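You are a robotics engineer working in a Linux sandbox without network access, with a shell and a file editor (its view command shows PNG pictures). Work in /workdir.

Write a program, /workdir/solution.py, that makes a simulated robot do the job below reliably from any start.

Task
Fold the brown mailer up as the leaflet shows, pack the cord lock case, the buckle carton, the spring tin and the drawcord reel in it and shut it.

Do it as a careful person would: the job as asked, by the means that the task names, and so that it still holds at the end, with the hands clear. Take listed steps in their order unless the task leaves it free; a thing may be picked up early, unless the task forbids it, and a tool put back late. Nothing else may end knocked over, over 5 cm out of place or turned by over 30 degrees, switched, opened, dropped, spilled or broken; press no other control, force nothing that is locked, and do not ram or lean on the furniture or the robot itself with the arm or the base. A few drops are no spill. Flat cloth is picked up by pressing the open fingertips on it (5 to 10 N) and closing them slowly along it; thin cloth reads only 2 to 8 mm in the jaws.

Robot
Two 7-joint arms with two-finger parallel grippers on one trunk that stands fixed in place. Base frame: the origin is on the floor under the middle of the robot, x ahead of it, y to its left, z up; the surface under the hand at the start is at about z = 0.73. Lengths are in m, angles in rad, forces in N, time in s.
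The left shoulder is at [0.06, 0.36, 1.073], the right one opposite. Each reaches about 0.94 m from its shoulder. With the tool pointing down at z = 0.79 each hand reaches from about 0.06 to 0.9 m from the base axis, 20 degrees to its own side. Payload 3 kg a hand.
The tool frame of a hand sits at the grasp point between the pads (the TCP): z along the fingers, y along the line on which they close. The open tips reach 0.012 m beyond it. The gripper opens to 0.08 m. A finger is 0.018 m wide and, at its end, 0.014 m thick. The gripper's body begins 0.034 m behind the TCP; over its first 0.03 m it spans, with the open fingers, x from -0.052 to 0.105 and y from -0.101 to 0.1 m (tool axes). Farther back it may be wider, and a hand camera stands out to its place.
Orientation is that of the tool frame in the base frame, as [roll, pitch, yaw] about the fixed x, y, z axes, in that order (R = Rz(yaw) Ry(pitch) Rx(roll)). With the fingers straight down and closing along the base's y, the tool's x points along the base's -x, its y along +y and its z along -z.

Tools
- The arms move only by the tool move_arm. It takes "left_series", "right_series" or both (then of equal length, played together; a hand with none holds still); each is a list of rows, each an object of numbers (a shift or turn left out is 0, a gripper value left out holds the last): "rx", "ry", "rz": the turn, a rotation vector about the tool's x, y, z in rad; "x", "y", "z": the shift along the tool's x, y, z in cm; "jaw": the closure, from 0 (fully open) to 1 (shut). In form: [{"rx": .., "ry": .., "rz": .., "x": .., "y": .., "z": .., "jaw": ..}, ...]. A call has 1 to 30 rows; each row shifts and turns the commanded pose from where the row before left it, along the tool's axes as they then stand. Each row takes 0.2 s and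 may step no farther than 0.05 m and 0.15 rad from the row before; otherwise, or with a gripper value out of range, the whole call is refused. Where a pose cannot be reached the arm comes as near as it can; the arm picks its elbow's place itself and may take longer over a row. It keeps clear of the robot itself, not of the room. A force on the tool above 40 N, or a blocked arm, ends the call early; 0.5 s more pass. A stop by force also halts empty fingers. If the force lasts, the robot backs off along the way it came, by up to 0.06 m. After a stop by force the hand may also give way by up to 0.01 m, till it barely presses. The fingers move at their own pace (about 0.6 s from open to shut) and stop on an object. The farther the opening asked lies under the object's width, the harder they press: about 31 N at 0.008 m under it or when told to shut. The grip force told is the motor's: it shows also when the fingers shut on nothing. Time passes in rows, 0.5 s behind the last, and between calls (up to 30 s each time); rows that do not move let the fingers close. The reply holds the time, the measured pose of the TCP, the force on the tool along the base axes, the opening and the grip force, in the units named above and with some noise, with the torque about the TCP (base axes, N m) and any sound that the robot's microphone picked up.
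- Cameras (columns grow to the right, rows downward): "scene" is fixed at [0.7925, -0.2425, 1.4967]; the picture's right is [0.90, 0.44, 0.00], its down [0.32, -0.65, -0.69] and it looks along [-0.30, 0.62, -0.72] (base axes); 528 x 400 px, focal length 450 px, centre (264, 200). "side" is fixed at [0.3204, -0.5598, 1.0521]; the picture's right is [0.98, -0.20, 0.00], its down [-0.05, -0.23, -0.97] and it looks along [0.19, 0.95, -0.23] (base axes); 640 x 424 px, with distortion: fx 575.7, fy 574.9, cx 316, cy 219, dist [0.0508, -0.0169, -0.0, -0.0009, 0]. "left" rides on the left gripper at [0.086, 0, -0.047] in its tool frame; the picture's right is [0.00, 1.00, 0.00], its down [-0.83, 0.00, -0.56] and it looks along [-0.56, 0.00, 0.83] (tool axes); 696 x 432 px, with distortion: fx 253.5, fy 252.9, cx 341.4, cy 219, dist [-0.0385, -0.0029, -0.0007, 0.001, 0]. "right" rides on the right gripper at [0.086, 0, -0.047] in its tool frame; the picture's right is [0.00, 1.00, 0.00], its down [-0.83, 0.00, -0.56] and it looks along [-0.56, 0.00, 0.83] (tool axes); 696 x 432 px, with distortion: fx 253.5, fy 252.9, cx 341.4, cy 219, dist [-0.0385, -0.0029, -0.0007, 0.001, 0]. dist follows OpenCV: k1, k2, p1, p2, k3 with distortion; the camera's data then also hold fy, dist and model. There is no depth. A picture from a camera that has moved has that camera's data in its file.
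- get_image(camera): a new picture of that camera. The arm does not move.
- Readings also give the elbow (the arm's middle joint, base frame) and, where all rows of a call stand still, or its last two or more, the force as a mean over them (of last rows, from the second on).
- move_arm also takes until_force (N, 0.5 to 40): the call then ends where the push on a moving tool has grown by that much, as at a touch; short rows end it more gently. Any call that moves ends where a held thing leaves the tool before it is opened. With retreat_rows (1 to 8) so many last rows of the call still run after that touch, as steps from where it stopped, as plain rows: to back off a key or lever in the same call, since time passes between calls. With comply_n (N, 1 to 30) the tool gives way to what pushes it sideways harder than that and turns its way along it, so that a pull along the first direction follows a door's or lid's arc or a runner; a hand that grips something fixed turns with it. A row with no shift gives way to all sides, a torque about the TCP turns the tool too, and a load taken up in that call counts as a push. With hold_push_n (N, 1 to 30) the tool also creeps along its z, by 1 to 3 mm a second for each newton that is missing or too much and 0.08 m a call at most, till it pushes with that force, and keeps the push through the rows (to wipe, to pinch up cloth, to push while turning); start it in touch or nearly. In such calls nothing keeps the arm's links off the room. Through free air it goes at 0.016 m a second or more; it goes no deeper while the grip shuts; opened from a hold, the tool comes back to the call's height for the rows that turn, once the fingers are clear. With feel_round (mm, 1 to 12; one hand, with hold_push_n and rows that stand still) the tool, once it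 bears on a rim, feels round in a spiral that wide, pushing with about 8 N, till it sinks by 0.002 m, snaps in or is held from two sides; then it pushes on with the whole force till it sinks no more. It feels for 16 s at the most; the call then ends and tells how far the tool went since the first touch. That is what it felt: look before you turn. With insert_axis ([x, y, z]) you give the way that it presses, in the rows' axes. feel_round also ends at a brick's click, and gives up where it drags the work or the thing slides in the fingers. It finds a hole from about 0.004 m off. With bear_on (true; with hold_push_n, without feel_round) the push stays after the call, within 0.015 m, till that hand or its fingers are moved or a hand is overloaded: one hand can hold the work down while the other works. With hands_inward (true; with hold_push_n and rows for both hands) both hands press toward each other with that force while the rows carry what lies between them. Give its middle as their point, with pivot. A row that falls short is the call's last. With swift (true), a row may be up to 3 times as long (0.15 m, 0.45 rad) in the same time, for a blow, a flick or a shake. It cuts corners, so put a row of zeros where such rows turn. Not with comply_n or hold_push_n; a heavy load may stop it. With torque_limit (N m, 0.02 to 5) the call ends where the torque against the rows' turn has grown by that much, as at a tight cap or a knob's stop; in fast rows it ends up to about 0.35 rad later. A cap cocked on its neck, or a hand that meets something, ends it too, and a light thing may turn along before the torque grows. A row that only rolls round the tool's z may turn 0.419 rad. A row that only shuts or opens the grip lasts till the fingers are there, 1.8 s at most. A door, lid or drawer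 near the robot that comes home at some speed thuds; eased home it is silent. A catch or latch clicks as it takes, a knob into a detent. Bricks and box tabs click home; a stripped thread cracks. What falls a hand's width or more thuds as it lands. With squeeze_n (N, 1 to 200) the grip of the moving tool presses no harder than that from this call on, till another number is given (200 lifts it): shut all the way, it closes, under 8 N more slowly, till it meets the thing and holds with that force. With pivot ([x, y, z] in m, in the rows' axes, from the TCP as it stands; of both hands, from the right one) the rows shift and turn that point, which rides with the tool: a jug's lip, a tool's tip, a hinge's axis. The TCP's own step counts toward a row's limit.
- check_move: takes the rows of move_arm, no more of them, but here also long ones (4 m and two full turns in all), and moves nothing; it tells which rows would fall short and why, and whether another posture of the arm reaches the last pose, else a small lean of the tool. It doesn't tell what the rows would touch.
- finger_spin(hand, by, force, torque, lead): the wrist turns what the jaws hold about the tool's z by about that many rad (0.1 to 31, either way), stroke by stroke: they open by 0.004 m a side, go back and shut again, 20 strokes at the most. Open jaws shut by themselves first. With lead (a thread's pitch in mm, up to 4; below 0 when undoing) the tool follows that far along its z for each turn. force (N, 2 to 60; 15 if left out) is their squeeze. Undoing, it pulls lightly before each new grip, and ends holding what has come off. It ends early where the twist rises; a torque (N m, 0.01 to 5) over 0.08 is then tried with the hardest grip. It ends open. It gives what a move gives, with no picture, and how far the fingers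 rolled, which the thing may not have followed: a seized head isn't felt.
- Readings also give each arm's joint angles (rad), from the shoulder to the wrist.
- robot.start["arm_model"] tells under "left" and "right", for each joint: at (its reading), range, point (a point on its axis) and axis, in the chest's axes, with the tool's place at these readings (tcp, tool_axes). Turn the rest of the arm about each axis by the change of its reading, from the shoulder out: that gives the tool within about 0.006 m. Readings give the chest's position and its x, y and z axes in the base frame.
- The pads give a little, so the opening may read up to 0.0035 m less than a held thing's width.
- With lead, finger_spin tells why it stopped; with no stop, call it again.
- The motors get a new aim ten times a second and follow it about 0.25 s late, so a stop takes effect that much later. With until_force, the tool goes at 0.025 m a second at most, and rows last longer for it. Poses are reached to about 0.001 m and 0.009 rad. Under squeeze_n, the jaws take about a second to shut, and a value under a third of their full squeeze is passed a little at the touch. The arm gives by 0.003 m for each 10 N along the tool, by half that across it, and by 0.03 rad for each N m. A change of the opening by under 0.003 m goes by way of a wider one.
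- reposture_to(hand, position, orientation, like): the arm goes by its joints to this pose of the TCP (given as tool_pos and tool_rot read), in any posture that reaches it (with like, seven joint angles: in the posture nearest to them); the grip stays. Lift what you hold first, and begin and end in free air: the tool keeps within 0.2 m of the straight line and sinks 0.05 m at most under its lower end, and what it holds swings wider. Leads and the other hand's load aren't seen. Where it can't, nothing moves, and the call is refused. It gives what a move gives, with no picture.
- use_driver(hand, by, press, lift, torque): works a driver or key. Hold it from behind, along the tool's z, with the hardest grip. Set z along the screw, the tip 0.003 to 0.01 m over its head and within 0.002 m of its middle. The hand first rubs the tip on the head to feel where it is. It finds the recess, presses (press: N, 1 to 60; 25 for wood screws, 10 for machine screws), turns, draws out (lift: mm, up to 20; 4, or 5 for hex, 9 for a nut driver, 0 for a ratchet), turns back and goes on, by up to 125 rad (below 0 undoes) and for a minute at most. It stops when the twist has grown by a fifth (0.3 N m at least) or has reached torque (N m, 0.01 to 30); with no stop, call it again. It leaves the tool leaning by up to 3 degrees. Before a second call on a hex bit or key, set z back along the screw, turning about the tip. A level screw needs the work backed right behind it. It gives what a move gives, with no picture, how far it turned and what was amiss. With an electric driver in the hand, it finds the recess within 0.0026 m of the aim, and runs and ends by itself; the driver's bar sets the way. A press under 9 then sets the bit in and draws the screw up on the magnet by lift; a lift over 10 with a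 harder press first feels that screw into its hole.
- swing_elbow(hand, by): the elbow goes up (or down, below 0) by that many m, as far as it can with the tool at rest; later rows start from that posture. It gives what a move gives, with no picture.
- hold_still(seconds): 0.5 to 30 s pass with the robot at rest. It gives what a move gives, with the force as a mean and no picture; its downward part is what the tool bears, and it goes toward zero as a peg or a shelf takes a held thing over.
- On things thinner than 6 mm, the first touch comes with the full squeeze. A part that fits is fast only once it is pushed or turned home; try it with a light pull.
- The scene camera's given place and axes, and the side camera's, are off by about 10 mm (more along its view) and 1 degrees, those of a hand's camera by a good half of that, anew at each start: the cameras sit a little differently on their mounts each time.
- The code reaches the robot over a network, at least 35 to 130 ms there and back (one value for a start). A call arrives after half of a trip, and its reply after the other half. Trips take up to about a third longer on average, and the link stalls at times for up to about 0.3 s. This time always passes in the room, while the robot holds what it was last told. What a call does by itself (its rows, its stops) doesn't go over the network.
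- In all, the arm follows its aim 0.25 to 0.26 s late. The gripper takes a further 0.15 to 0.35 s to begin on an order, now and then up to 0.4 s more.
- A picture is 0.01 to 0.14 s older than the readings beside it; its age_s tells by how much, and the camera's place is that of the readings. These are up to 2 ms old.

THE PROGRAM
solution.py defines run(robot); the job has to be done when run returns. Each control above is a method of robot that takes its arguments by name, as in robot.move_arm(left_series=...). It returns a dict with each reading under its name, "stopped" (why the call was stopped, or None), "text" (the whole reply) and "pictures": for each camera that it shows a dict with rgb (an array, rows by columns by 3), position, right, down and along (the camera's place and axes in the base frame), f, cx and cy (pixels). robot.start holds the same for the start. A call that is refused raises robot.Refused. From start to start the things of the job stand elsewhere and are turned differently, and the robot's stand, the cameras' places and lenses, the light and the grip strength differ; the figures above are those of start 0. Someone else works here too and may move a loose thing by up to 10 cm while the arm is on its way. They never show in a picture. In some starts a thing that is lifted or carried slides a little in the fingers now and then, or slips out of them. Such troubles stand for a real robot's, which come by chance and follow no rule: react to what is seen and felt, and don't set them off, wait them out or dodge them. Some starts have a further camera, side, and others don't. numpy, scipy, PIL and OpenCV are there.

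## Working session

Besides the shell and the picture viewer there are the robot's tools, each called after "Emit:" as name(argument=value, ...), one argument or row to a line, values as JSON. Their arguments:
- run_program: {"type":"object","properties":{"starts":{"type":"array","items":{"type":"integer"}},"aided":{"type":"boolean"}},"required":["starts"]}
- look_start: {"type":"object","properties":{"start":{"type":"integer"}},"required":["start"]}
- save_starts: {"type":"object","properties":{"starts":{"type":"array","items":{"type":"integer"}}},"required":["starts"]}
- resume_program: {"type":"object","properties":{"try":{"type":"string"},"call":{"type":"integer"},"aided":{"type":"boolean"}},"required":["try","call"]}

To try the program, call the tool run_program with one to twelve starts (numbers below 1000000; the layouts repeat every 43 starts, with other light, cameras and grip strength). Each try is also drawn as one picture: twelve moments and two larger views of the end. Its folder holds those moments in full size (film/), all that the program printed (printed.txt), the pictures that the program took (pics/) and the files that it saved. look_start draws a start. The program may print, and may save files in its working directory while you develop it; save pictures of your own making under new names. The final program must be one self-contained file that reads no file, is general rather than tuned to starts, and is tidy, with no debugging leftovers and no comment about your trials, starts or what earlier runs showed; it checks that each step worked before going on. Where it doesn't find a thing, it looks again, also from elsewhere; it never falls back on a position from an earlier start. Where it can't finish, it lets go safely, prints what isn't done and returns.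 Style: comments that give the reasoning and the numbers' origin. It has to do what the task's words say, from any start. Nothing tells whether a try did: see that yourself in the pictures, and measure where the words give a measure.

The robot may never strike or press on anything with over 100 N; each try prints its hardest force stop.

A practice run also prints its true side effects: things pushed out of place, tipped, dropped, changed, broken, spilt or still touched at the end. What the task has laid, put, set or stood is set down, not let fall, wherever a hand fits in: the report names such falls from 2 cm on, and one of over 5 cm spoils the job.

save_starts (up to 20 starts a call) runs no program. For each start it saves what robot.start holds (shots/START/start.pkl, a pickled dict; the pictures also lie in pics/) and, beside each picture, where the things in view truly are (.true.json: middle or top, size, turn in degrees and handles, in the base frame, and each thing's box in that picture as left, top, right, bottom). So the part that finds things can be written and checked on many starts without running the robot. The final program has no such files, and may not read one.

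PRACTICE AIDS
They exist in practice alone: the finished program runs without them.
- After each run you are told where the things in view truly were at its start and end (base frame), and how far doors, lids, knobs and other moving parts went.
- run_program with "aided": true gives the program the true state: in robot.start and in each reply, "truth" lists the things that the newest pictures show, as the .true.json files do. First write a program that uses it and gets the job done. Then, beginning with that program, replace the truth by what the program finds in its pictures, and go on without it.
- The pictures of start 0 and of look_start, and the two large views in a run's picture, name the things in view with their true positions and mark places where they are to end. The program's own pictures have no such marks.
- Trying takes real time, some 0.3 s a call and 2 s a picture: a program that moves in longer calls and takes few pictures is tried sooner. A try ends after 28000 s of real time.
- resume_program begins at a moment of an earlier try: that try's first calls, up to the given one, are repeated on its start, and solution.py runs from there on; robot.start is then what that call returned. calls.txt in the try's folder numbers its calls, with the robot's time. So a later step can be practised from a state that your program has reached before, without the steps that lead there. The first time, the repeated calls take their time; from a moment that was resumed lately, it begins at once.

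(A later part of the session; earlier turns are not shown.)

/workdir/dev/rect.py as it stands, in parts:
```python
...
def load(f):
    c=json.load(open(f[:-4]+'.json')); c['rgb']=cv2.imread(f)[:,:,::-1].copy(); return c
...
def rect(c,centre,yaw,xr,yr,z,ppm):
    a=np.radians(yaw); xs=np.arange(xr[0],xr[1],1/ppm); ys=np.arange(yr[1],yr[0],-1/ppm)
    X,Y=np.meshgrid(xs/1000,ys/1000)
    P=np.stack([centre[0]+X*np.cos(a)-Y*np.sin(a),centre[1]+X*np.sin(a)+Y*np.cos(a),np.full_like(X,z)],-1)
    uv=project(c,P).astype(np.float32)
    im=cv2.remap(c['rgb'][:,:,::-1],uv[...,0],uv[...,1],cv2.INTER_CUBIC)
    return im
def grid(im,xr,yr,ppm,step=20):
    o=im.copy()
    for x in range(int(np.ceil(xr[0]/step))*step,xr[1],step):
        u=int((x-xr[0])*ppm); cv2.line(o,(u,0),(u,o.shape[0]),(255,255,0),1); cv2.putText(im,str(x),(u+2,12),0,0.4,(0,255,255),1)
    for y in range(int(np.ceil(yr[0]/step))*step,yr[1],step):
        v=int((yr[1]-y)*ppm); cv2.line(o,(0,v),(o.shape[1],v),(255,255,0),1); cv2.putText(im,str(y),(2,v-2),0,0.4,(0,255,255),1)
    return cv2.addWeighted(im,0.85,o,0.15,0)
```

```bash
cd /workdir; cat > dev/o1.py <<'E'
import sys; sys.path.insert(0,'dev')
from rect import *
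import glob
# right-hand picture of start 0, refit by hand is not needed: only the shape matters
c=load('runs/020_start0/pics/000_right.png')
im=rect(c,(0.448,0.131),-64,(-20,230),(-130,290),0.733,2.4)
im=grid(im,(-20,230),(-130,290),2.4,20)
b=cv2.imread('runs/020_start0/pics/021_side.png')
b=cv2.resize(b[60:424,150:480],None,fx=2,fy=2,interpolation=cv2.INTER_CUBIC)
o=np.zeros((im.shape[0],im.shape[1]+b.shape[1],3),np.uint8); o[:,:im.shape[1]]=im; o[:b.shape[0],im.shape[1]:]=b
cv2.imwrite('/tmp/a.png',o)
E
python3 dev/o1.py
```

```text
(no output)
```

View /tmp/a.png

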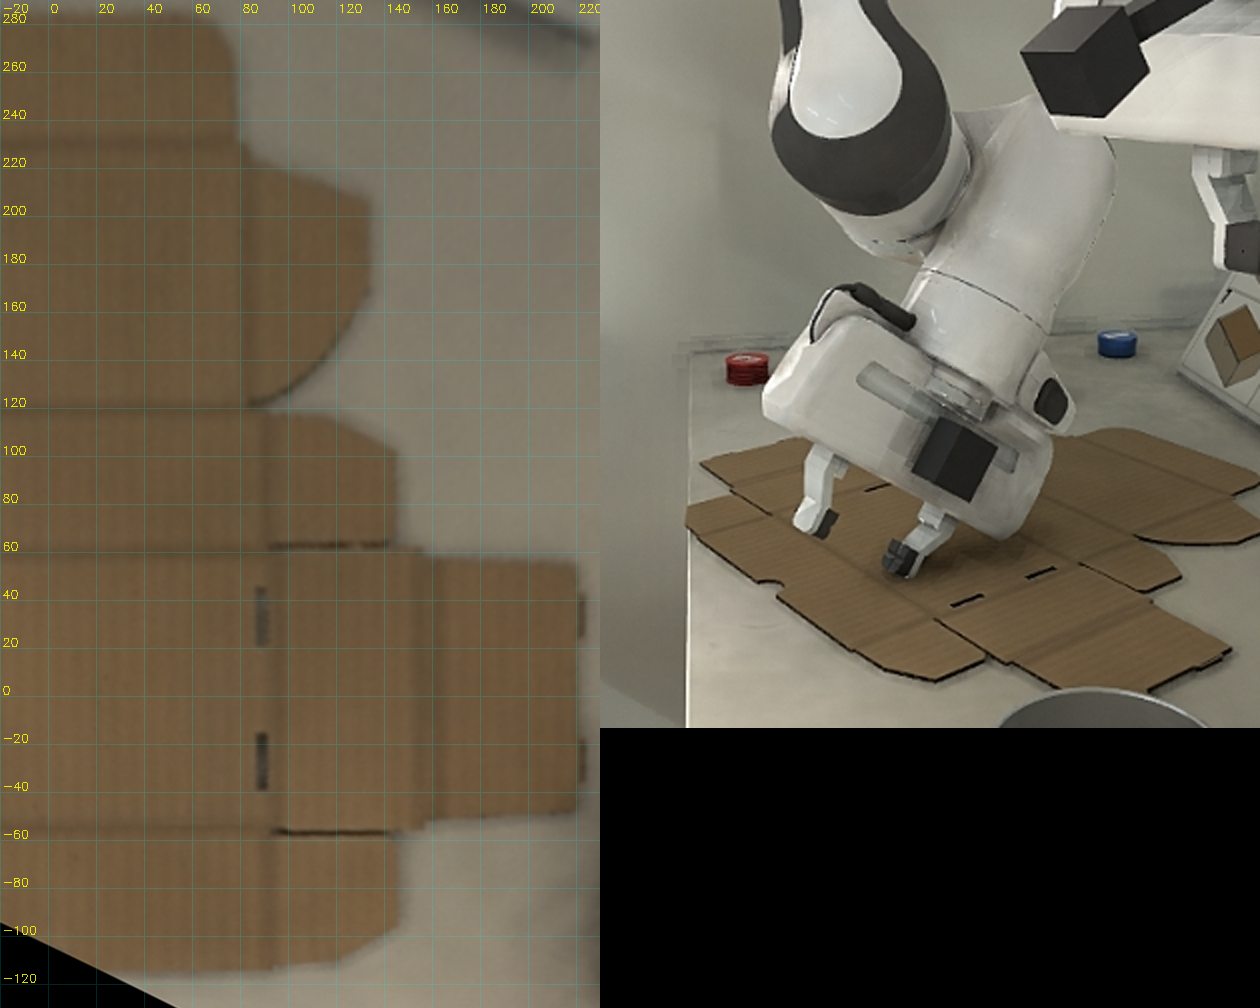

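```bash
cd /workdir; ls; ls dev runs; cat dev/lib2.py; cat dev/e9.py; cat dev/mk.sh
```

```text
__pycache__
dev
pics
runs
shots
solution.py
start0
dev:
e1.py
e2.py
e3.py
e4.py
e5.py
e6.py
e7.py
e8.py
e9.py
lay.py
lib0.py
lib1.py
lib2.py
mk.sh
mont.py
o1.py
rect.py

runs:
004_start0
005_start0
006_start0
007_start0
008_start0
009_start0
010_start0
011_start0
012_start0
013_start0
014_start0
015_start0
016_start0
017_start0
018_start0
019_start0
020_start0
021_start0
022_start0
023_start0
024_start0
025_start0
026_start0
027_start0
import numpy as np, cv2, pickle, json, os
from scipy.spatial.transform import Rotation as Rot
np.set_printoptions(precision=1,suppress=True,linewidth=160)
RESUME=None
def unit(v):
    v=np.asarray(v,float); return v/np.linalg.norm(v)
def frame(z,y):
    z=unit(z); y=np.asarray(y,float); y=unit(y-z*(y@z)); return np.column_stack([np.cross(y,z),y,z])
def rot(axis,deg):
    return Rot.from_rotvec(unit(axis)*np.radians(deg)).as_matrix()
def V(*a): return np.array(a,float)
sin=lambda d:np.sin(np.radians(d)); cos=lambda d:np.cos(np.radians(d))
X,Y,Z=np.eye(3)
SHORT={'front wall':'F','back wall':'B','lid':'L','tuck flap':'T'}
for s_,k_ in (('left','l'),('right','r')):
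    for a_,b_ in (('outer wall','O'),('wall top','P'),('inner wall','I'),('front ear','fe'),('back ear','be'),('lid wing','W')): SHORT[s_+' '+a_]=k_+b_
class Tape:
    """records replies; on a resume plays back the first n of an earlier try"""
    def __init__(s,robot):
        s._r=robot; s.Refused=robot.Refused; s.log=[]; s.old=[]; s.start=robot.start
        if RESUME:
            L=[]; f=open(f'/workdir/runs/{RESUME[0]}/tape.pkl','rb')
            while len(L)<=RESUME[1]: L.append(pickle.load(f))
            s.start=L[0]; s.old=L[1:]
            d=[np.round((np.array(robot.start[h+'_tool_pos'])-L[-1][h+'_tool_pos'])*1000,1) for h in('left','right')]
            print('resume diff',d,robot.start['clock'],L[-1]['clock'])
            if max(np.abs(x).max() for x in d)>2.5: raise SystemExit('diverged')
            if 'truth' in robot.start: s.old[-1]=dict(s.old[-1],truth=robot.start['truth'])
        s.f=open('tape.pkl','wb'); pickle.dump(s.start,s.f); s.n=0
    @property
    def live(s): return not s.old
    def __getattr__(s,name):
        def call(**kw):
            if s.old: r=s.old.pop(0)
            else:
                try: r=getattr(s._r,name)(**kw)
                except s.Refused as e: r={'refused':str(e)}
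            s.n+=1; pickle.dump(r,s.f); s.f.flush()
            if 'refused' in r: raise s.Refused(r['refused'])
            return r
        return call
class Bot:
    """poses in the mailer frame, mm"""
    def __init__(s,robot):
        s.r=Tape(robot); s.last=s.r.start; s.O=np.zeros(3); s.Q=np.eye(3)
        s.cmd={h:s.wpose(h) for h in ('left','right')}
    def say(s,*a):
        if s.r.live: print(f'[{s.r.n}]',*a)
    def wpose(s,h):
        return np.array(s.last[h+'_tool_pos']),Rot.from_euler('xyz',s.last[h+'_tool_rot']).as_matrix()
    def setframe(s,c,yaw):
        s.O=np.array([c[0],c[1],0.73]); s.Q=rot(Z,yaw)
    def truth(s):
        t=s.last.get('truth'); t=t['things'] if isinstance(t,dict) else t
        return {x['name']:x for x in t}
    def ang(s,k):
        return {SHORT[n[13:]]:t['now'] for n,t in s.truth().items() if 'now' in t and n[13:] in SHORT}.get(k)
    def trueframe(s):
        m=s.truth()['brown mailer']; s.setframe(m['centre'],m['yaw'])
    def angles(s):
        T=s.truth(); o=' '.join(f"{SHORT[n[13:]]}={t['now']:.0f}" for n,t in sorted(T.items()) if 'now' in t and n[13:] in SHORT and abs(t['now'])>0.5)
        if 'brown mailer' in T:
            m=T['brown mailer']; d=s.Q.T@(np.array(m['centre'])-s.O)*1000
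            o+=f" M({d[0]:.0f},{d[1]:.0f},{d[2]:.0f}) y{m['yaw']:.0f} t{m['tilt']}"
        return o
    def W(s,p,R): return s.O+s.Q@np.asarray(p,float)/1000, s.Q@R
    def pose(s,h):
        p,R=s.wpose(h); return s.Q.T@(p-s.O)*1000,s.Q.T@R
    def cpose(s,h):
        p,R=s.cmd[h]; return s.Q.T@(p-s.O)*1000,s.Q.T@R
    def force(s,h): return s.Q.T@np.array(s.last[h+'_ft_force'])
    def torque(s,h): return s.Q.T@np.array(s.last[h+'_ft_torque'])
    def rows(s,h,way,step,turn):
        out=[]; p,R=s.cmd[h]
        for (q,Q,*j) in way:
            q,Q=s.W(q,Q); rv=Rot.from_matrix(R.T@Q).as_rotvec()
            n=max(1,int(np.ceil(np.linalg.norm(q-p)*1000/step-1e-6)),int(np.ceil(np.linalg.norm(rv)/turn)))
            d=(q-p)/n
            for i in range(n):
                t=R.T@d*100
                row=dict(x=t[0],y=t[1],z=t[2],rx=rv[0]/n,ry=rv[1]/n,rz=rv[2]/n)
                if j and j[0] is not None: row['jaw']=min(1,max(0,1-j[0]/80))
                R=R@Rot.from_rotvec(rv/n).as_matrix(); p=p+d
                out.append(({k:float(v) for k,v in row.items()},(p,R)))
        return out
    def go(s,h,way,step=40,turn=0.14,tag='',**kw):
        s.both({h:way},step,turn,tag,**kw); return s.last
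    def both(s,ways,step=40,turn=0.14,tag='',**kw):
        rows={h:s.rows(h,w,step,turn) for h,w in ways.items()}; n=max(map(len,rows.values()))
        for h in rows: rows[h]+=[({'x':0.0},rows[h][-1][1])]*(n-len(rows[h]))
        for i in range(0,n,30):
            s.last=s.r.move_arm(**{h+'_series':[r for r,_ in rows[h][i:i+30]] for h in rows},**kw)
            for h in rows: s.cmd[h]=rows[h][i:i+30][-1][1]
            notes=[l for l in s.last['text'].split('\n') if not l.startswith(('clock','left_','right_','chest','left joints allow','right joints allow','stopped','stops so far'))]
            if notes: s.say('NOTE',notes)
            if s.last['stopped']:
                s.say('STOP',s.last['stopped'])
                for h in rows: s.cmd[h]=s.wpose(h)
                break
        if tag:
            for h in rows: s.show(h,tag)
    def show(s,h,tag=''):
        p,R=s.pose(h); c,C=s.cpose(h)
        s.say(tag,h[0],p,'e',p-c,'F',s.force(h),'T',np.round(s.torque(h)*100).astype(int),'w',round(s.last[h+'_width']*1000,1),'g',round(s.last[h+'_finger_force']),'|',s.angles())
    def jaw(s,h,w,tag='',**kw):
        s.go(h,[(*s.cpose(h),w)],tag=tag,**kw)
    def wait(s,t): s.last=s.r.hold_still(seconds=t)
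    def pic(s,c):
        r=s.r.get_image(camera=c)
        if 'truth' in r: s.last=dict(s.last,truth=r['truth'])
        return r['pictures'][c]
def run(robot):
    b=Bot(robot); b.trueframe()
    RL=rot(Y,-35)@frame(-Z,Y)
    b.go('right',[([150,-130,250],frame(-Z,-X),0)])
    b.go('left',[([-80,60,200],RL,80),([-40,60,50],RL)])
    R0=frame(-Z,-X)
    x0=35
    corners=np.array([[sx*13.5,sy*9,0] for sx in(-1,1) for sy in(-1,1)])
    def wr(psi,rho,lam,e,z0):
        Q=rot(X,lam)@rot(Y,rho)@rot(Z,psi)
        c=corners@Q.T; lift=z0-c[:,2].min()
        return V(x0,e-c[:,1].max(),lift)+Q@Z*12.2,Q@R0
    ps=-8
    b.go('right',[(wr(ps,0,2,-125,100)[0],R0)])
    for k in range(4):
        b.trueframe()
        b.go('left',[([-25,70,23],RL)],step=8)
        b.go('left',[([-25,70,10],RL)]*2,step=3,tag='hold')
        b.go('right',[wr(ps,0,2,-122,20)]); b.go('right',[wr(ps,0,2,-120,4)],step=6)
        b.go('right',[wr(ps,0,2,-120,0)]*2+[wr(ps,0,2,-109.5,0)],step=2,tag='in')
        b.go('right',[wr(*a) for a in ((ps,5,3,-109.5,0),(ps,11,5,-109,0),(0,11,6,-109,0),(8,11,7,-108.5,0),(8,8,15,-107.5,0),(8,4,24,-105,0),(4,0,25,-102,3))],step=1.5,turn=0.035,tag='wriggle')
        if b.ang('F')>8: break
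        b.go('right',[wr(ps,0,2,-122,20)],step=5)
    def tip(t,r=48): return wr(0,0,25,-55.5-r*cos(t)-1.5*sin(t),r*sin(t)-7.6)
    b.go('right',[tip(t) for t in range(20,96,5)]+[tip(95)]*2,step=4,tag='95')
    b.go('right',[tip(t) for t in range(95,25,-10)],step=10,tag='free')
    b.go('right',[tip(t) for t in range(35,96,10)]+[tip(95)]*2,step=10,tag='95')
    b.wait(20)
    b.go('right',[tip(t) for t in range(95,25,-10)],step=10,tag='free after 20s')
    for n in (1,2,3):
        b.go('right',[tip(t) for t in range(35,96,10)]+[tip(95)]*2,step=10,tag='95')
        for _ in range(n): b.wait(30)
        b.go('right',[tip(t) for t in range(95,25,-10)],step=10,tag=f'free after {30*n}s')
    b.wait(30); b.show('right','30 s later')
    p,R=b.cpose('right'); b.go('right',[(p+[0,-40,0],R),(p+[150,-40,150],R)])
    p,R=b.cpose('left'); b.go('left',[(p+[0,0,60],R),(p+[0,0,120],frame(-Z,Y))])
    b.trueframe()
    def pin(t,r=48): 
        Q=rot(X,90-t); return V(-35,-55.5,1.5)+Q@Z*r,Q@frame(-Z,Y)
    lo=int(b.ang('F'))
    b.go('left',[(*pin(lo,110),40),pin(lo,70)]); b.go('left',[pin(lo)],step=8)
    b.jaw('left',0,tag='pinch')
    b.go('left',[pin(t) for t in range(lo,131,5)]+[pin(135)]*2,tag='135')
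    b.go('left',[pin(t) for t in range(130,74,-5)],tag='75')
    b.jaw('left',30,tag='open')
    b.go('left',[pin(75,100)])
    # push with the outer finger
    b.trueframe()
    R=frame(-Z,-X); 
    if b.cmd['left'][1][:,1]@(b.Q@R)[:,1]<0: R=frame(-Z,X)
    b.go('left',[([-35,-120,120],R,0),([-35,-100,60],R)])
    b.go('right',[([150,60,150],rot(Y,35)@frame(-Z,-Y),80),([60,70,40],rot(Y,35)@frame(-Z,-Y))])
    b.go('right',[([60,70,23],rot(Y,35)@frame(-Z,-Y))],step=8);b.go('right',[([60,70,12],rot(Y,35)@frame(-Z,-Y))]*2,step=3,tag='hold')
    R=rot(X,15)@R
    def P(t,r=45): return V(-35,-55.5-r*cos(t)-1.5*sin(t)-(9 if t<180 else 0),r*sin(t)-1.5*cos(t)+12.2),R
    b.go('left',[P(t) for t in range(70,131,5)],step=5,tag='130')
    p,Q=b.cpose('right'); b.go('right',[(p+[30,0,60],Q),(p+[200,0,150],Q)],tag='hold off')
    for top in (150,165,178):
        b.go('left',[P(t) for t in range(top-15,top+1,5)]+[P(top)],step=3,tag=f'{top}')
    b.go('left',[P(t) for t in range(175,74,-5)],step=5,tag='free')
#!/bin/bash
# mk.sh eN [try call]
cd /workdir/dev; cat lib2.py $1.py > ../solution.py
if [ -n "$2" ]; then sed -i "s/^RESUME=None/RESUME=('$2',$3)/" ../solution.py; fi
python3 -m py_compile ../solution.py
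```

View /workdir/start0/pics/000_scene.png

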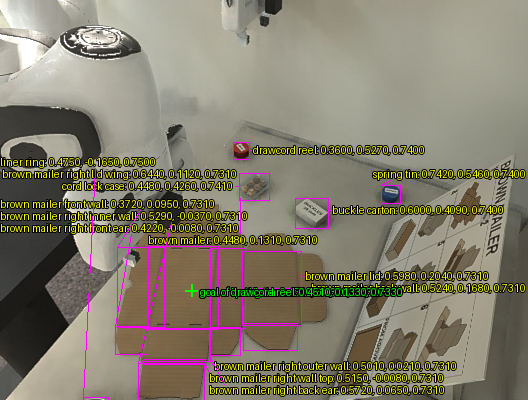

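View /workdir/shots/0/pics/000_right.png

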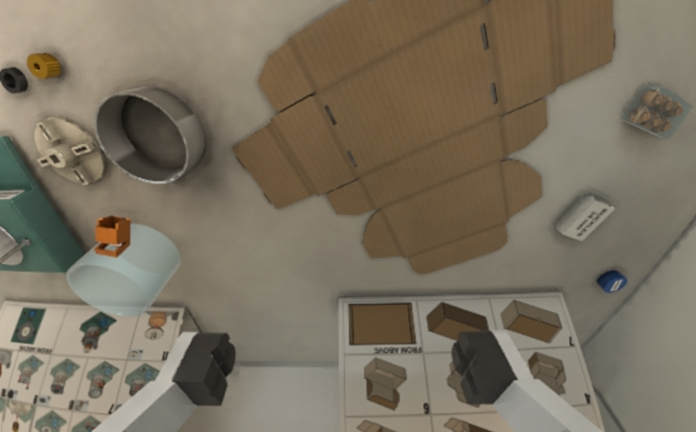

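View /workdir/shots/0/pics/000_side.png

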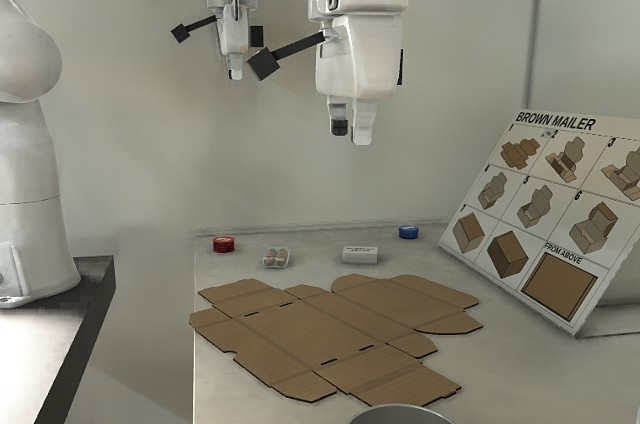

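```bash
cd /workdir; cat dev/lay.py; python3 dev/lay.py; python3 - <<'E'
import json
t=json.load(open('shots/0/pics/000_right.true.json'))
t=t['things'] if isinstance(t,dict) else t
for x in t[:40]: print({k:v for k,v in x.items() if k not in('box',)})
E
```

```text
import json,glob,numpy as np,pickle
for s in range(43):
    T={}
    for f in glob.glob(f'shots/{s}/pics/*.true.json'):
        t=json.load(open(f)); t=t['things'] if isinstance(t,dict) else t
        for x in t: T[x['name']]=x
    m=T.get('brown mailer')
    o=f"{s:2d} M({m['centre'][0]:.2f},{m['centre'][1]:.2f}) {m['yaw']:5.0f} "
    for n,k in (('cord lock case','C'),('buckle carton','B'),('spring tin','S'),('drawcord reel','D')):
        x=T.get(n); o+=f" {k}({x['centre'][0]:.2f},{x['centre'][1]:.2f})" if x else f' {k}(  ?  )'
    print(o)
 0 M(0.45,0.13)   -64  C(0.45,0.43) B(0.60,0.41) S(0.74,0.55) D(0.36,0.53)
 1 M(0.41,0.12)   -76  C(0.71,0.52) B(0.65,0.33) S(0.52,0.34) D(0.43,0.52)
 2 M(0.51,0.03)  -126  C(0.66,0.27) B(0.69,0.41) S(0.70,0.49) D(0.48,0.32)
 3 M(0.57,0.22)   127  C(0.57,0.44) B(0.43,0.49) S(0.71,0.41) D(0.67,0.57)
 4 M(0.50,0.12)  -157  C(0.67,0.33) B(0.43,0.28) S(0.73,0.41) D(0.59,0.37)
 5 M(0.42,0.11)   -68  C(0.62,0.38) B(0.57,0.49) S(0.39,0.37) D(0.53,0.36)
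 6 M(0.45,0.23)  -178  C(0.60,0.42) B(0.49,0.55) S(0.41,0.43) D(0.32,0.47)
 7 M(0.45,0.14)  -129  C(0.52,0.56) B(0.38,0.38) S(0.37,0.57) D(0.48,0.47)
 8 M(0.42,0.18)  -114  C(0.70,0.32) B(0.60,0.39) S(0.56,0.49) D(0.64,0.51)
 9 M(0.50,0.14)   -46  C(0.69,0.45) B(0.58,0.53) S(0.53,0.44) D(0.45,0.44)
10 M(0.39,0.12)   -79  C(0.58,0.46) B(0.49,0.36) S(0.63,0.31) D(0.43,0.46)
11 M(0.59,0.10)   160  C(0.59,0.34) B(0.47,0.39) S(0.76,0.38) D(0.44,0.28)
12 M(0.37,0.16)   -92  C(0.71,0.54) B(0.38,0.54) S(0.48,0.48) D(0.62,0.36)
13 M(0.48,0.07)   -59  C(0.65,0.37) B(0.77,0.37) S(0.51,0.35) D(0.46,0.42)
14 M(0.45,0.04)  -105  C(0.59,0.37) B(0.60,0.24) S(0.69,0.25) D(0.46,0.47)
15 M(0.56,0.17)    37  C(0.47,0.50) B(0.61,0.51) S(0.60,0.43) D(0.83,0.43)
16 M(0.46,0.11)   151  C(0.51,0.41) B(0.69,0.28) S(0.52,0.32) D(0.60,0.36)
17 M(0.53,0.08)   -78  C(0.43,0.37) B(0.79,0.43) S(0.58,0.37) D(0.64,0.31)
18 M(0.33,0.07)   -91  C(0.64,0.24) B(0.49,0.30) S(0.60,0.52) D(0.39,0.36)
19 M(0.56,0.14)  -144  C(0.47,0.30) B(0.48,0.43) S(0.51,0.57) D(0.78,0.52)
20 M(0.46,0.17)  -118  C(0.43,0.44) B(0.59,0.53) S(0.34,0.36) D(0.51,0.45)
21 M(0.50,0.20)  -149  C(0.69,0.49) B(0.59,0.51) S(0.56,0.43) D(0.38,0.47)
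22 M(0.48,0.08)  -106  C(0.63,0.32) B(0.76,0.28) S(0.46,0.35) D(0.64,0.40)
23 M(0.49,0.13)   -97  C(0.79,0.45) B(0.54,0.47) S(0.62,0.31) D(0.69,0.42)
24 M(0.43,0.02)  -117  C(0.61,0.20) B(0.64,0.39) S(0.52,0.33) D(0.55,0.40)
25 M(0.58,0.19)  -145  C(0.60,0.43) B(0.49,0.44) S(0.67,0.53) D(0.42,0.45)
26 M(0.43,0.15)   -72  C(0.45,0.43) B(0.72,0.43) S(0.61,0.42) D(0.69,0.35)
27 M(0.46,0.13)  -147  C(0.58,0.41) B(0.70,0.43) S(0.44,0.53) D(0.46,0.34)
28 M(0.50,0.13)   -98  C(0.81,0.36) B(0.70,0.34) S(0.66,0.42) D(0.61,0.29)
29 M(0.57,0.08)  -153  C(0.70,0.36) B(0.58,0.42) S(0.50,0.29) D(0.41,0.26)
30 M(0.46,0.08)   -53  C(0.48,0.47) B(0.68,0.45) S(0.46,0.33) D(0.59,0.46)
31 M(0.48,0.17)  -109  C(0.57,0.46) B(0.44,0.40) S(0.84,0.49) D(0.68,0.46)
32 M(0.49,0.03)   -87  C(0.50,0.36) B(0.63,0.46) S(0.72,0.37) D(0.64,0.33)
33 M(0.57,0.13)   -99  C(0.45,0.46) B(0.74,0.52) S(0.60,0.58) D(0.56,0.42)
34 M(0.55,0.15)   -81  C(0.71,0.41) B(0.83,0.50) S(0.46,0.41) D(0.63,0.50)
35 M(0.53,0.05)  -159  C(0.50,0.23) B(0.57,0.25) S(0.68,0.38) D(0.66,0.48)
36 M(0.59,0.10)  -178  C(0.74,0.36) B(0.55,0.34) S(0.67,0.28) D(0.65,0.43)
37 M(0.55,0.13)   -69  C(0.60,0.53) B(0.70,0.50) S(0.60,0.40) D(0.47,0.51)
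38 M(0.54,0.15)   162  C(0.53,0.42) B(0.52,0.51) S(0.64,0.42) D(0.63,0.30)
39 M(0.43,0.14)   -32  C(0.36,0.39) B(0.52,0.58) S(0.61,0.48) D(0.49,0.46)
40 M(0.44,0.08)   142  C(0.63,0.28) B(0.45,0.33) S(0.66,0.40) D(0.73,0.39)
41 M(0.46,0.12)   144  C(0.53,0.40) B(0.67,0.38) S(0.63,0.51) D(0.37,0.34)
42 M(0.49,0.06)  -160  C(0.63,0.28) B(0.33,0.33) S(0.34,0.25) D(0.58,0.50)
{'name': 'brown mailer', 'centre': [0.448, 0.131, 0.731], 'size': [0.186, 0.111, 0.003], 'yaw': -64.0, 'tilt': 0, 'foot_top_z': [0.73, 0.733]}
{'name': 'cord lock case', 'centre': [0.448, 0.426, 0.741], 'size': [0.064, 0.044, 0.022], 'yaw': 75.0, 'tilt': 0, 'foot_top_z': [0.73, 0.752]}
{'name': 'brown mailer inside', 'top': [0.451, 0.133, 0.733], 'size': [0.142, 0.084], 'yaw': -64.0}
{'name': 'buckle carton', 'centre': [0.6, 0.409, 0.74], 'size': [0.062, 0.04, 0.021], 'yaw': -19.0, 'tilt': 0, 'foot_top_z': [0.73, 0.751]}
{'name': 'spring tin', 'centre': [0.742, 0.546, 0.74], 'size': [0.041, 0.041, 0.02], 'yaw': 11.0, 'tilt': 0, 'foot_top_z': [0.73, 0.75]}
{'name': 'drawcord reel', 'centre': [0.36, 0.527, 0.74], 'size': [0.042, 0.042, 0.021], 'yaw': 147.0, 'tilt': 0, 'foot_top_z': [0.73, 0.751]}
{'name': 'brown mailer right outer wall', 'centre': [0.501, 0.021, 0.731], 'moves': 'turns', 'axis': [-0.9, -0.44, 0.0], 'pivot': [0.488, 0.047, 0.731], 'now': -0.0, 'shut_open': [90.0, 0.0]}
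{'name': 'brown mailer right wall top', 'centre': [0.515, -0.008, 0.731], 'moves': 'turns', 'axis': [-0.9, -0.44, 0.0], 'pivot': [0.513, -0.005, 0.731], 'now': 0.0, 'shut_open': [90.0, 0.0]}
{'name': 'brown mailer right front ear', 'centre': [0.422, -0.008, 0.731], 'handles': [[0.434, -0.023, 0.731]], 'moves': 'turns', 'axis': [-0.9, -0.44, 0.0], 'pivot': [0.41, 0.013, 0.731], 'now': -0.0, 'shut_open': [90.0, 0.0]}
{'name': 'brown mailer right back ear', 'centre': [0.572, 0.065, 0.731], 'handles': [[0.577, 0.046, 0.731]], 'moves': 'turns', 'axis': [-0.9, -0.44, 0.0], 'pivot': [0.563, 0.088, 0.731], 'now': 0.0, 'shut_open': [90.0, 0.0]}
{'name': 'brown mailer right inner wall', 'centre': [0.529, -0.037, 0.731], 'handles': [[0.538, -0.055, 0.731]], 'moves': 'turns', 'axis': [-0.9, -0.44, 0.0], 'pivot': [0.516, -0.011, 0.731], 'now': 0.0, 'shut_open': [90.0, 0.0]}
{'name': 'brown mailer front wall', 'centre': [0.372, 0.095, 0.731], 'moves': 'turns', 'axis': [-0.44, 0.9, 0.0], 'pivot': [0.398, 0.107, 0.731], 'now': 0.0, 'shut_open': [90.0, 0.0]}
{'name': 'brown mailer back wall', 'centre': [0.524, 0.168, 0.731], 'moves': 'turns', 'axis': [0.44, -0.9, 0.0], 'pivot': [0.497, 0.156, 0.731], 'now': -0.0, 'shut_open': [90.0, 0.0]}
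{'name': 'brown mailer right lid wing', 'centre': [0.644, 0.112, 0.731], 'handles': [[0.663, 0.099, 0.731]], 'moves': 'turns', 'axis': [-0.9, -0.44, 0.0], 'pivot': [0.632, 0.13, 0.731], 'now': 0.0, 'shut_open': [90.0, 0.0]}
{'name': 'brown mailer lid', 'centre': [0.598, 0.204, 0.731], 'moves': 'turns', 'axis': [0.44, -0.9, 0.0], 'pivot': [0.55, 0.181, 0.731], 'now': -0.0, 'shut_open': [90.0, 0.0]}
{'name': 'liner ring', 'centre': [0.475, -0.165, 0.75], 'size': [0.1, 0.1, 0.04], 'yaw': -90.0, 'tilt': 0, 'foot_top_z': [0.73, 0.77]}
```

```bash
cd /workdir/dev; cat > lib3.py <<'E'
import numpy as np, cv2, time
from scipy.spatial.transform import Rotation as Rot
np.set_printoptions(precision=1,suppress=True,linewidth=160)
FROM=0
TO=99
def unit(v):
    v=np.asarray(v,float); return v/np.linalg.norm(v)
def frame(z,y):
    z=unit(z); y=np.asarray(y,float); y=unit(y-z*(y@z)); return np.column_stack([np.cross(y,z),y,z])
def rot(axis,deg):
    return Rot.from_rotvec(unit(axis)*np.radians(deg)).as_matrix()
def V(*a): return np.array(a,float)
sin=lambda d:np.sin(np.radians(d)); cos=lambda d:np.cos(np.radians(d))
X,Y,Z=np.eye(3)
def down(cam):
    """tool pointing down, camera (tool x) toward cam"""
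    return frame(-Z,np.cross(-Z,cam))
SHORT={'front wall':'F','back wall':'B','lid':'L','tuck flap':'T'}
for s_,k_ in (('left','l'),('right','r')):
    for a_,b_ in (('outer wall','O'),('wall top','P'),('inner wall','I'),('front ear','fe'),('back ear','be'),('lid wing','W')): SHORT[s_+' '+a_]=k_+b_
class Count:
    def __init__(s,robot): s._r=robot; s.n=0; s.Refused=robot.Refused; s.start=robot.start
    def __getattr__(s,name):
        def call(**kw):
            s.n+=1; return getattr(s._r,name)(**kw)
        return call
class Bot:
    """poses in the mailer frame, mm"""
    def __init__(s,robot):
        s.r=Count(robot); s.last=s.r.start; s.O=np.zeros(3); s.Q=np.eye(3)
        s.cmd={h:s.wpose(h) for h in ('left','right')}
    def say(s,*a): print(f'[{s.r.n}]',*a)
    def wpose(s,h):
        return np.array(s.last[h+'_tool_pos']),Rot.from_euler('xyz',s.last[h+'_tool_rot']).as_matrix()
    def setframe(s,c,yaw):
        s.O=np.array([c[0],c[1],0.73]); s.Q=rot(Z,yaw)
    def truth(s):
        t=s.last.get('truth') or []; t=t['things'] if isinstance(t,dict) else t
        return {x['name']:x for x in t}
    def ang(s,k):
        return {SHORT[n[13:]]:t['now'] for n,t in s.truth().items() if 'now' in t and n[13:] in SHORT}.get(k)
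    def trueframe(s):
        if 'brown mailer' not in s.truth(): s.pic('scene')
        m=s.truth()['brown mailer']; s.setframe(m['centre'],m['yaw'])
    def angles(s):
        T=s.truth(); o=' '.join(f"{SHORT[n[13:]]}={t['now']:.0f}" for n,t in sorted(T.items()) if 'now' in t and n[13:] in SHORT and abs(t['now'])>0.5)
        if 'brown mailer' in T:
            m=T['brown mailer']; d=s.Q.T@(np.array(m['centre'])-s.O)*1000
            o+=f" M({d[0]:.0f},{d[1]:.0f},{d[2]:.0f}) y{m['yaw']:.0f} t{m['tilt']}"
        return o
    def W(s,p,R): return s.O+s.Q@np.asarray(p,float)/1000, s.Q@R
    def pose(s,h):
        p,R=s.wpose(h); return s.Q.T@(p-s.O)*1000,s.Q.T@R
    def cpose(s,h):
        p,R=s.cmd[h]; return s.Q.T@(p-s.O)*1000,s.Q.T@R
    def force(s,h): return s.Q.T@np.array(s.last[h+'_ft_force'])
    def torque(s,h): return s.Q.T@np.array(s.last[h+'_ft_torque'])
    def width(s,h): return s.last[h+'_width']*1000
    def rows(s,h,way,step,turn):
        out=[]; p,R=s.cmd[h]
        for (q,Q,*j) in way:
            q,Q=s.W(q,Q); rv=Rot.from_matrix(R.T@Q).as_rotvec()
            n=max(1,int(np.ceil(np.linalg.norm(q-p)*1000/step-1e-6)),int(np.ceil(np.linalg.norm(rv)/turn)))
            d=(q-p)/n
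            for i in range(n):
                t=R.T@d*100
                row=dict(x=t[0],y=t[1],z=t[2],rx=rv[0]/n,ry=rv[1]/n,rz=rv[2]/n)
                if j and j[0] is not None: row['jaw']=min(1,max(0,1-j[0]/80))
                R=R@Rot.from_rotvec(rv/n).as_matrix(); p=p+d
                out.append(({k:float(v) for k,v in row.items()},(p,R)))
        return out
    def go(s,h,way,step=45,turn=0.145,tag='',**kw):
        s.both({h:way},step,turn,tag,**kw); return s.last
    def both(s,ways,step=45,turn=0.145,tag='',**kw):
        rows={h:s.rows(h,w,step,turn) for h,w in ways.items()}; n=max(map(len,rows.values()))
        for h in rows: rows[h]+=[({'x':0.0},rows[h][-1][1])]*(n-len(rows[h]))
        for i in range(0,n,30):
            s.last=s.r.move_arm(**{h+'_series':[r for r,_ in rows[h][i:i+30]] for h in rows},**kw)
            for h in rows: s.cmd[h]=rows[h][i:i+30][-1][1]
            notes=[l for l in s.last['text'].split('\n') if not l.startswith(('clock','left_','right_','chest','left joints allow','right joints allow','stopped','stops so far'))]
            if notes: s.say('NOTE',notes)
            if s.last['stopped']:
                s.say('STOP',s.last['stopped'])
                for h in rows: s.cmd[h]=s.wpose(h)
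                break
        for h in rows:
            e=np.linalg.norm(s.pose(h)[0]-s.cpose(h)[0])
            if tag or e>12: s.show(h,tag or 'OFF')
    def show(s,h,tag=''):
        p,R=s.pose(h); c,C=s.cpose(h)
        s.say(tag,h[0],np.round(p).astype(int),'e',p-c,'F',s.force(h),'T',np.round(s.torque(h)*100).astype(int),'w',round(s.width(h),1),'|',s.angles())
    def jaw(s,h,w,tag='',**kw):
        s.go(h,[(*s.cpose(h),w)],tag=tag,**kw)
    def shift(s,h,*ds,w=None,**kw):
        p,R=s.cpose(h); way=[]
        for d in ds: p=p+d; way.append((p,R,w))
        s.go(h,way,**kw)
    def wait(s,t): s.last=s.r.hold_still(seconds=t)
    def pic(s,c):
        r=s.r.get_image(camera=c)
        if 'truth' in r: s.last=dict(s.last,truth=r['truth'])
        return r['pictures'][c]
STAGES=[]
def stage(f): STAGES.append(f); return f
def run(robot):
    b=Bot(robot); b.trueframe()
    for i,f in enumerate(STAGES):
        if FROM<=i<=TO:
            b.say(f'=== stage {i} {f.__name__} t={b.last["clock"]:.0f}'); f(b)
    b.say(f'=== end t={b.last["clock"]:.0f}',b.angles())
E
cat > p1.py <<'E'
TIP=np.array([[sx*13.5,sy*9,0] for sx in(-1,1) for sy in(-1,1)])
@stage
def survey(b):
    O,Q=b.O,b.Q; b.setframe((0,0),0)
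    for cam in (-X,-Y,X):
        b.go('right',[([380,-200,200],down(cam),0)]); b.pic('side')
    b.go('right',[([380,-200,200],down(-Y)),([380,-200,200],down(-X)),([380,-200,200],down(Y))]); b.pic('side')
    b.go('right',[([420,-100,250],down(-X))])
    b.O,b.Q=O,Q
@stage
def front(b):
    RL=rot(Y,-35)@frame(-Z,Y)
    R0=frame(-Z,-X); x0=35
    def wr(psi,rho,lam,e,z0):
        Q=rot(X,lam)@rot(Y,rho)@rot(Z,psi)
        c=TIP@Q.T; lift=z0-c[:,2].min()
        return V(x0,e-c[:,1].max(),lift)+Q@Z*12.2,Q@R0
    ps=-8
    b.go('right',[([100,-130,200],R0,0)])
    b.both({'left':[([-80,60,200],RL,80),([-40,60,50],RL)],'right':[(wr(ps,0,2,-125,100)[0],R0)]})
    for k in range(4):
        b.trueframe()
        b.go('left',[([-25,70,23],RL)],step=15)
        b.go('left',[([-25,70,10],RL)]*2,step=4,tag='hold')
        b.go('right',[wr(ps,0,2,-122,20),wr(ps,0,2,-121,10),wr(ps,0,2,-120,4)])
        b.go('right',[wr(ps,0,2,-120,0)]*2+[wr(ps,0,2,-109.5,0)],step=2,tag='in')
        b.go('right',[wr(*a) for a in ((ps,5,3,-109.5,0),(ps,11,5,-109,0),(0,11,6,-109,0),(8,11,7,-108.5,0),(8,8,15,-107.5,0),(8,4,24,-105,0),(4,0,25,-102,3))],step=1.5,turn=0.035,tag='wriggle')
        if b.ang('F')>8: break
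        b.go('right',[wr(ps,0,2,-122,20)],step=5)
    def tip(t,r=48): return wr(0,0,25,-55.5-r*cos(t)-1.5*sin(t),r*sin(t)-7.6)
    b.go('right',[tip(t) for t in range(20,106,5)]+[tip(105)]*2,step=6,tag='105')
    b.wait(3)
    b.go('right',[tip(t) for t in range(105,25,-15)],step=15,tag='free')
    b.shift('right',V(0,-30,0),V(200,0,150))
    p,R=b.cpose('left'); b.go('left',[(p+[0,0,60],R),(p+[0,0,120],frame(-Z,Y))])
def pin(t,r=48,x=-35):
    Q=rot(X,90-t); return V(x,-55.5,1.5)+Q@Z*r,Q@frame(-Z,Y)
@stage
def carry(b):
    b.trueframe(); lo=max(62,int(b.ang('F')))
    b.go('left',[(*pin(lo,110),40),pin(lo,70)]); b.go('left',[pin(lo)],step=10)
    b.jaw('left',0,tag='pinch')
    b.go('left',[pin(t) for t in range(lo,126,7)]+[pin(125)]*2,tag='125')
    b.wait(12)
    b.go('left',[pin(t) for t in range(120,63,-7)],tag='64')
    b.shift('left',V(0,0,70),step=15,tag='up')
    p,R=b.cpose('left'); b.setframe((0.40,0.12),-90)
    b.go('left',[(p,R)],step=20,turn=0.1,tag='over')
    b.go('left',[pin(64)],step=12); b.go('left',[pin(t) for t in (70,75)],tag='down')
    b.jaw('left',30,tag='open')
    b.go('left',[pin(75,100)],tag='free')
@stage
def back(b):
    b.trueframe()
    RH=down(X)
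    b.both({'left':[([-40,0,200],down(-X)),([0,200,150],down(-Y),0)],'right':[([200,0,150],RH,80),([185,0,30],RH)]})
    b.go('right',[([185,0,8],RH)]*2,step=5,tag='hold')
    x0=55
    def peg(y,z,lam):
        """front lower edge of the shut fingertips at y,z; top leaning back by lam"""
        Q=rot(X,-lam); return V(x0,y,z)+Q@V(0,9,12.2),Q@down(-Y)
    b.go('left',[peg(285,30,25),peg(282,8,25)])
    b.go('left',[peg(280,0,25)]*2,step=3,tag='table')
    b.go('left',[peg(270,0,25)],step=2,tag='in')
    def arc(t,d,over,lam):
        """card point at distance d from the back crease lies `over` up the finger's face"""
        e=V(0,55.5+d*cos(t),d*sin(t))-over*V(0,sin(lam),cos(lam)); return peg(e[1],e[2],lam)
    b.go('left',[arc(t,214,min(3*t,10),25+t) for t in range(1,11)],step=4,tag='10')
    b.go('left',[arc(t,213,12,35) for t in range(12,46,3)],step=15,tag='45')
    b.go('left',[arc(t,d,0,35) for t,d in ((48,200),(55,190),(62,180),(70,175),(80,175),(90,175))],step=15,tag='90')
    b.pic('side')
    b.go('left',[arc(t,d,0,35) for t,d in ((100,172),(110,160),(118,120),(124,90))],step=15,tag='124')
    b.go('left',[arc(t,80,0,35) for t in (128,132)],step=6,tag='132')
    b.go('left',[arc(t,80,0,35) for t in (135,138)],step=6,tag='138')
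    b.pic('side')
    b.wait(15)
    b.go('left',[arc(t,d,0,35) for t,d in ((124,90),(118,120),(110,160),(100,175),(90,180),(80,180),(68,180))],step=20,tag='free')
    b.shift('left',V(0,30,100))
    b.shift('right',V(0,0,100),tag='off')
    b.pic('side')
E
cat > mk3.sh <<'E'
#!/bin/bash
# mk3.sh FROM TO files...
cd /workdir/dev; F=$1; T=$2; shift; shift; cat lib3.py "$@" | sed "s/^FROM=0/FROM=$F/; s/^TO=99/TO=$T/" > ../solution.py
python3 -m py_compile ../solution.py
E
chmod +x mk3.sh; ./mk3.sh 0 9 p1.py
```

```text
(no output)
```

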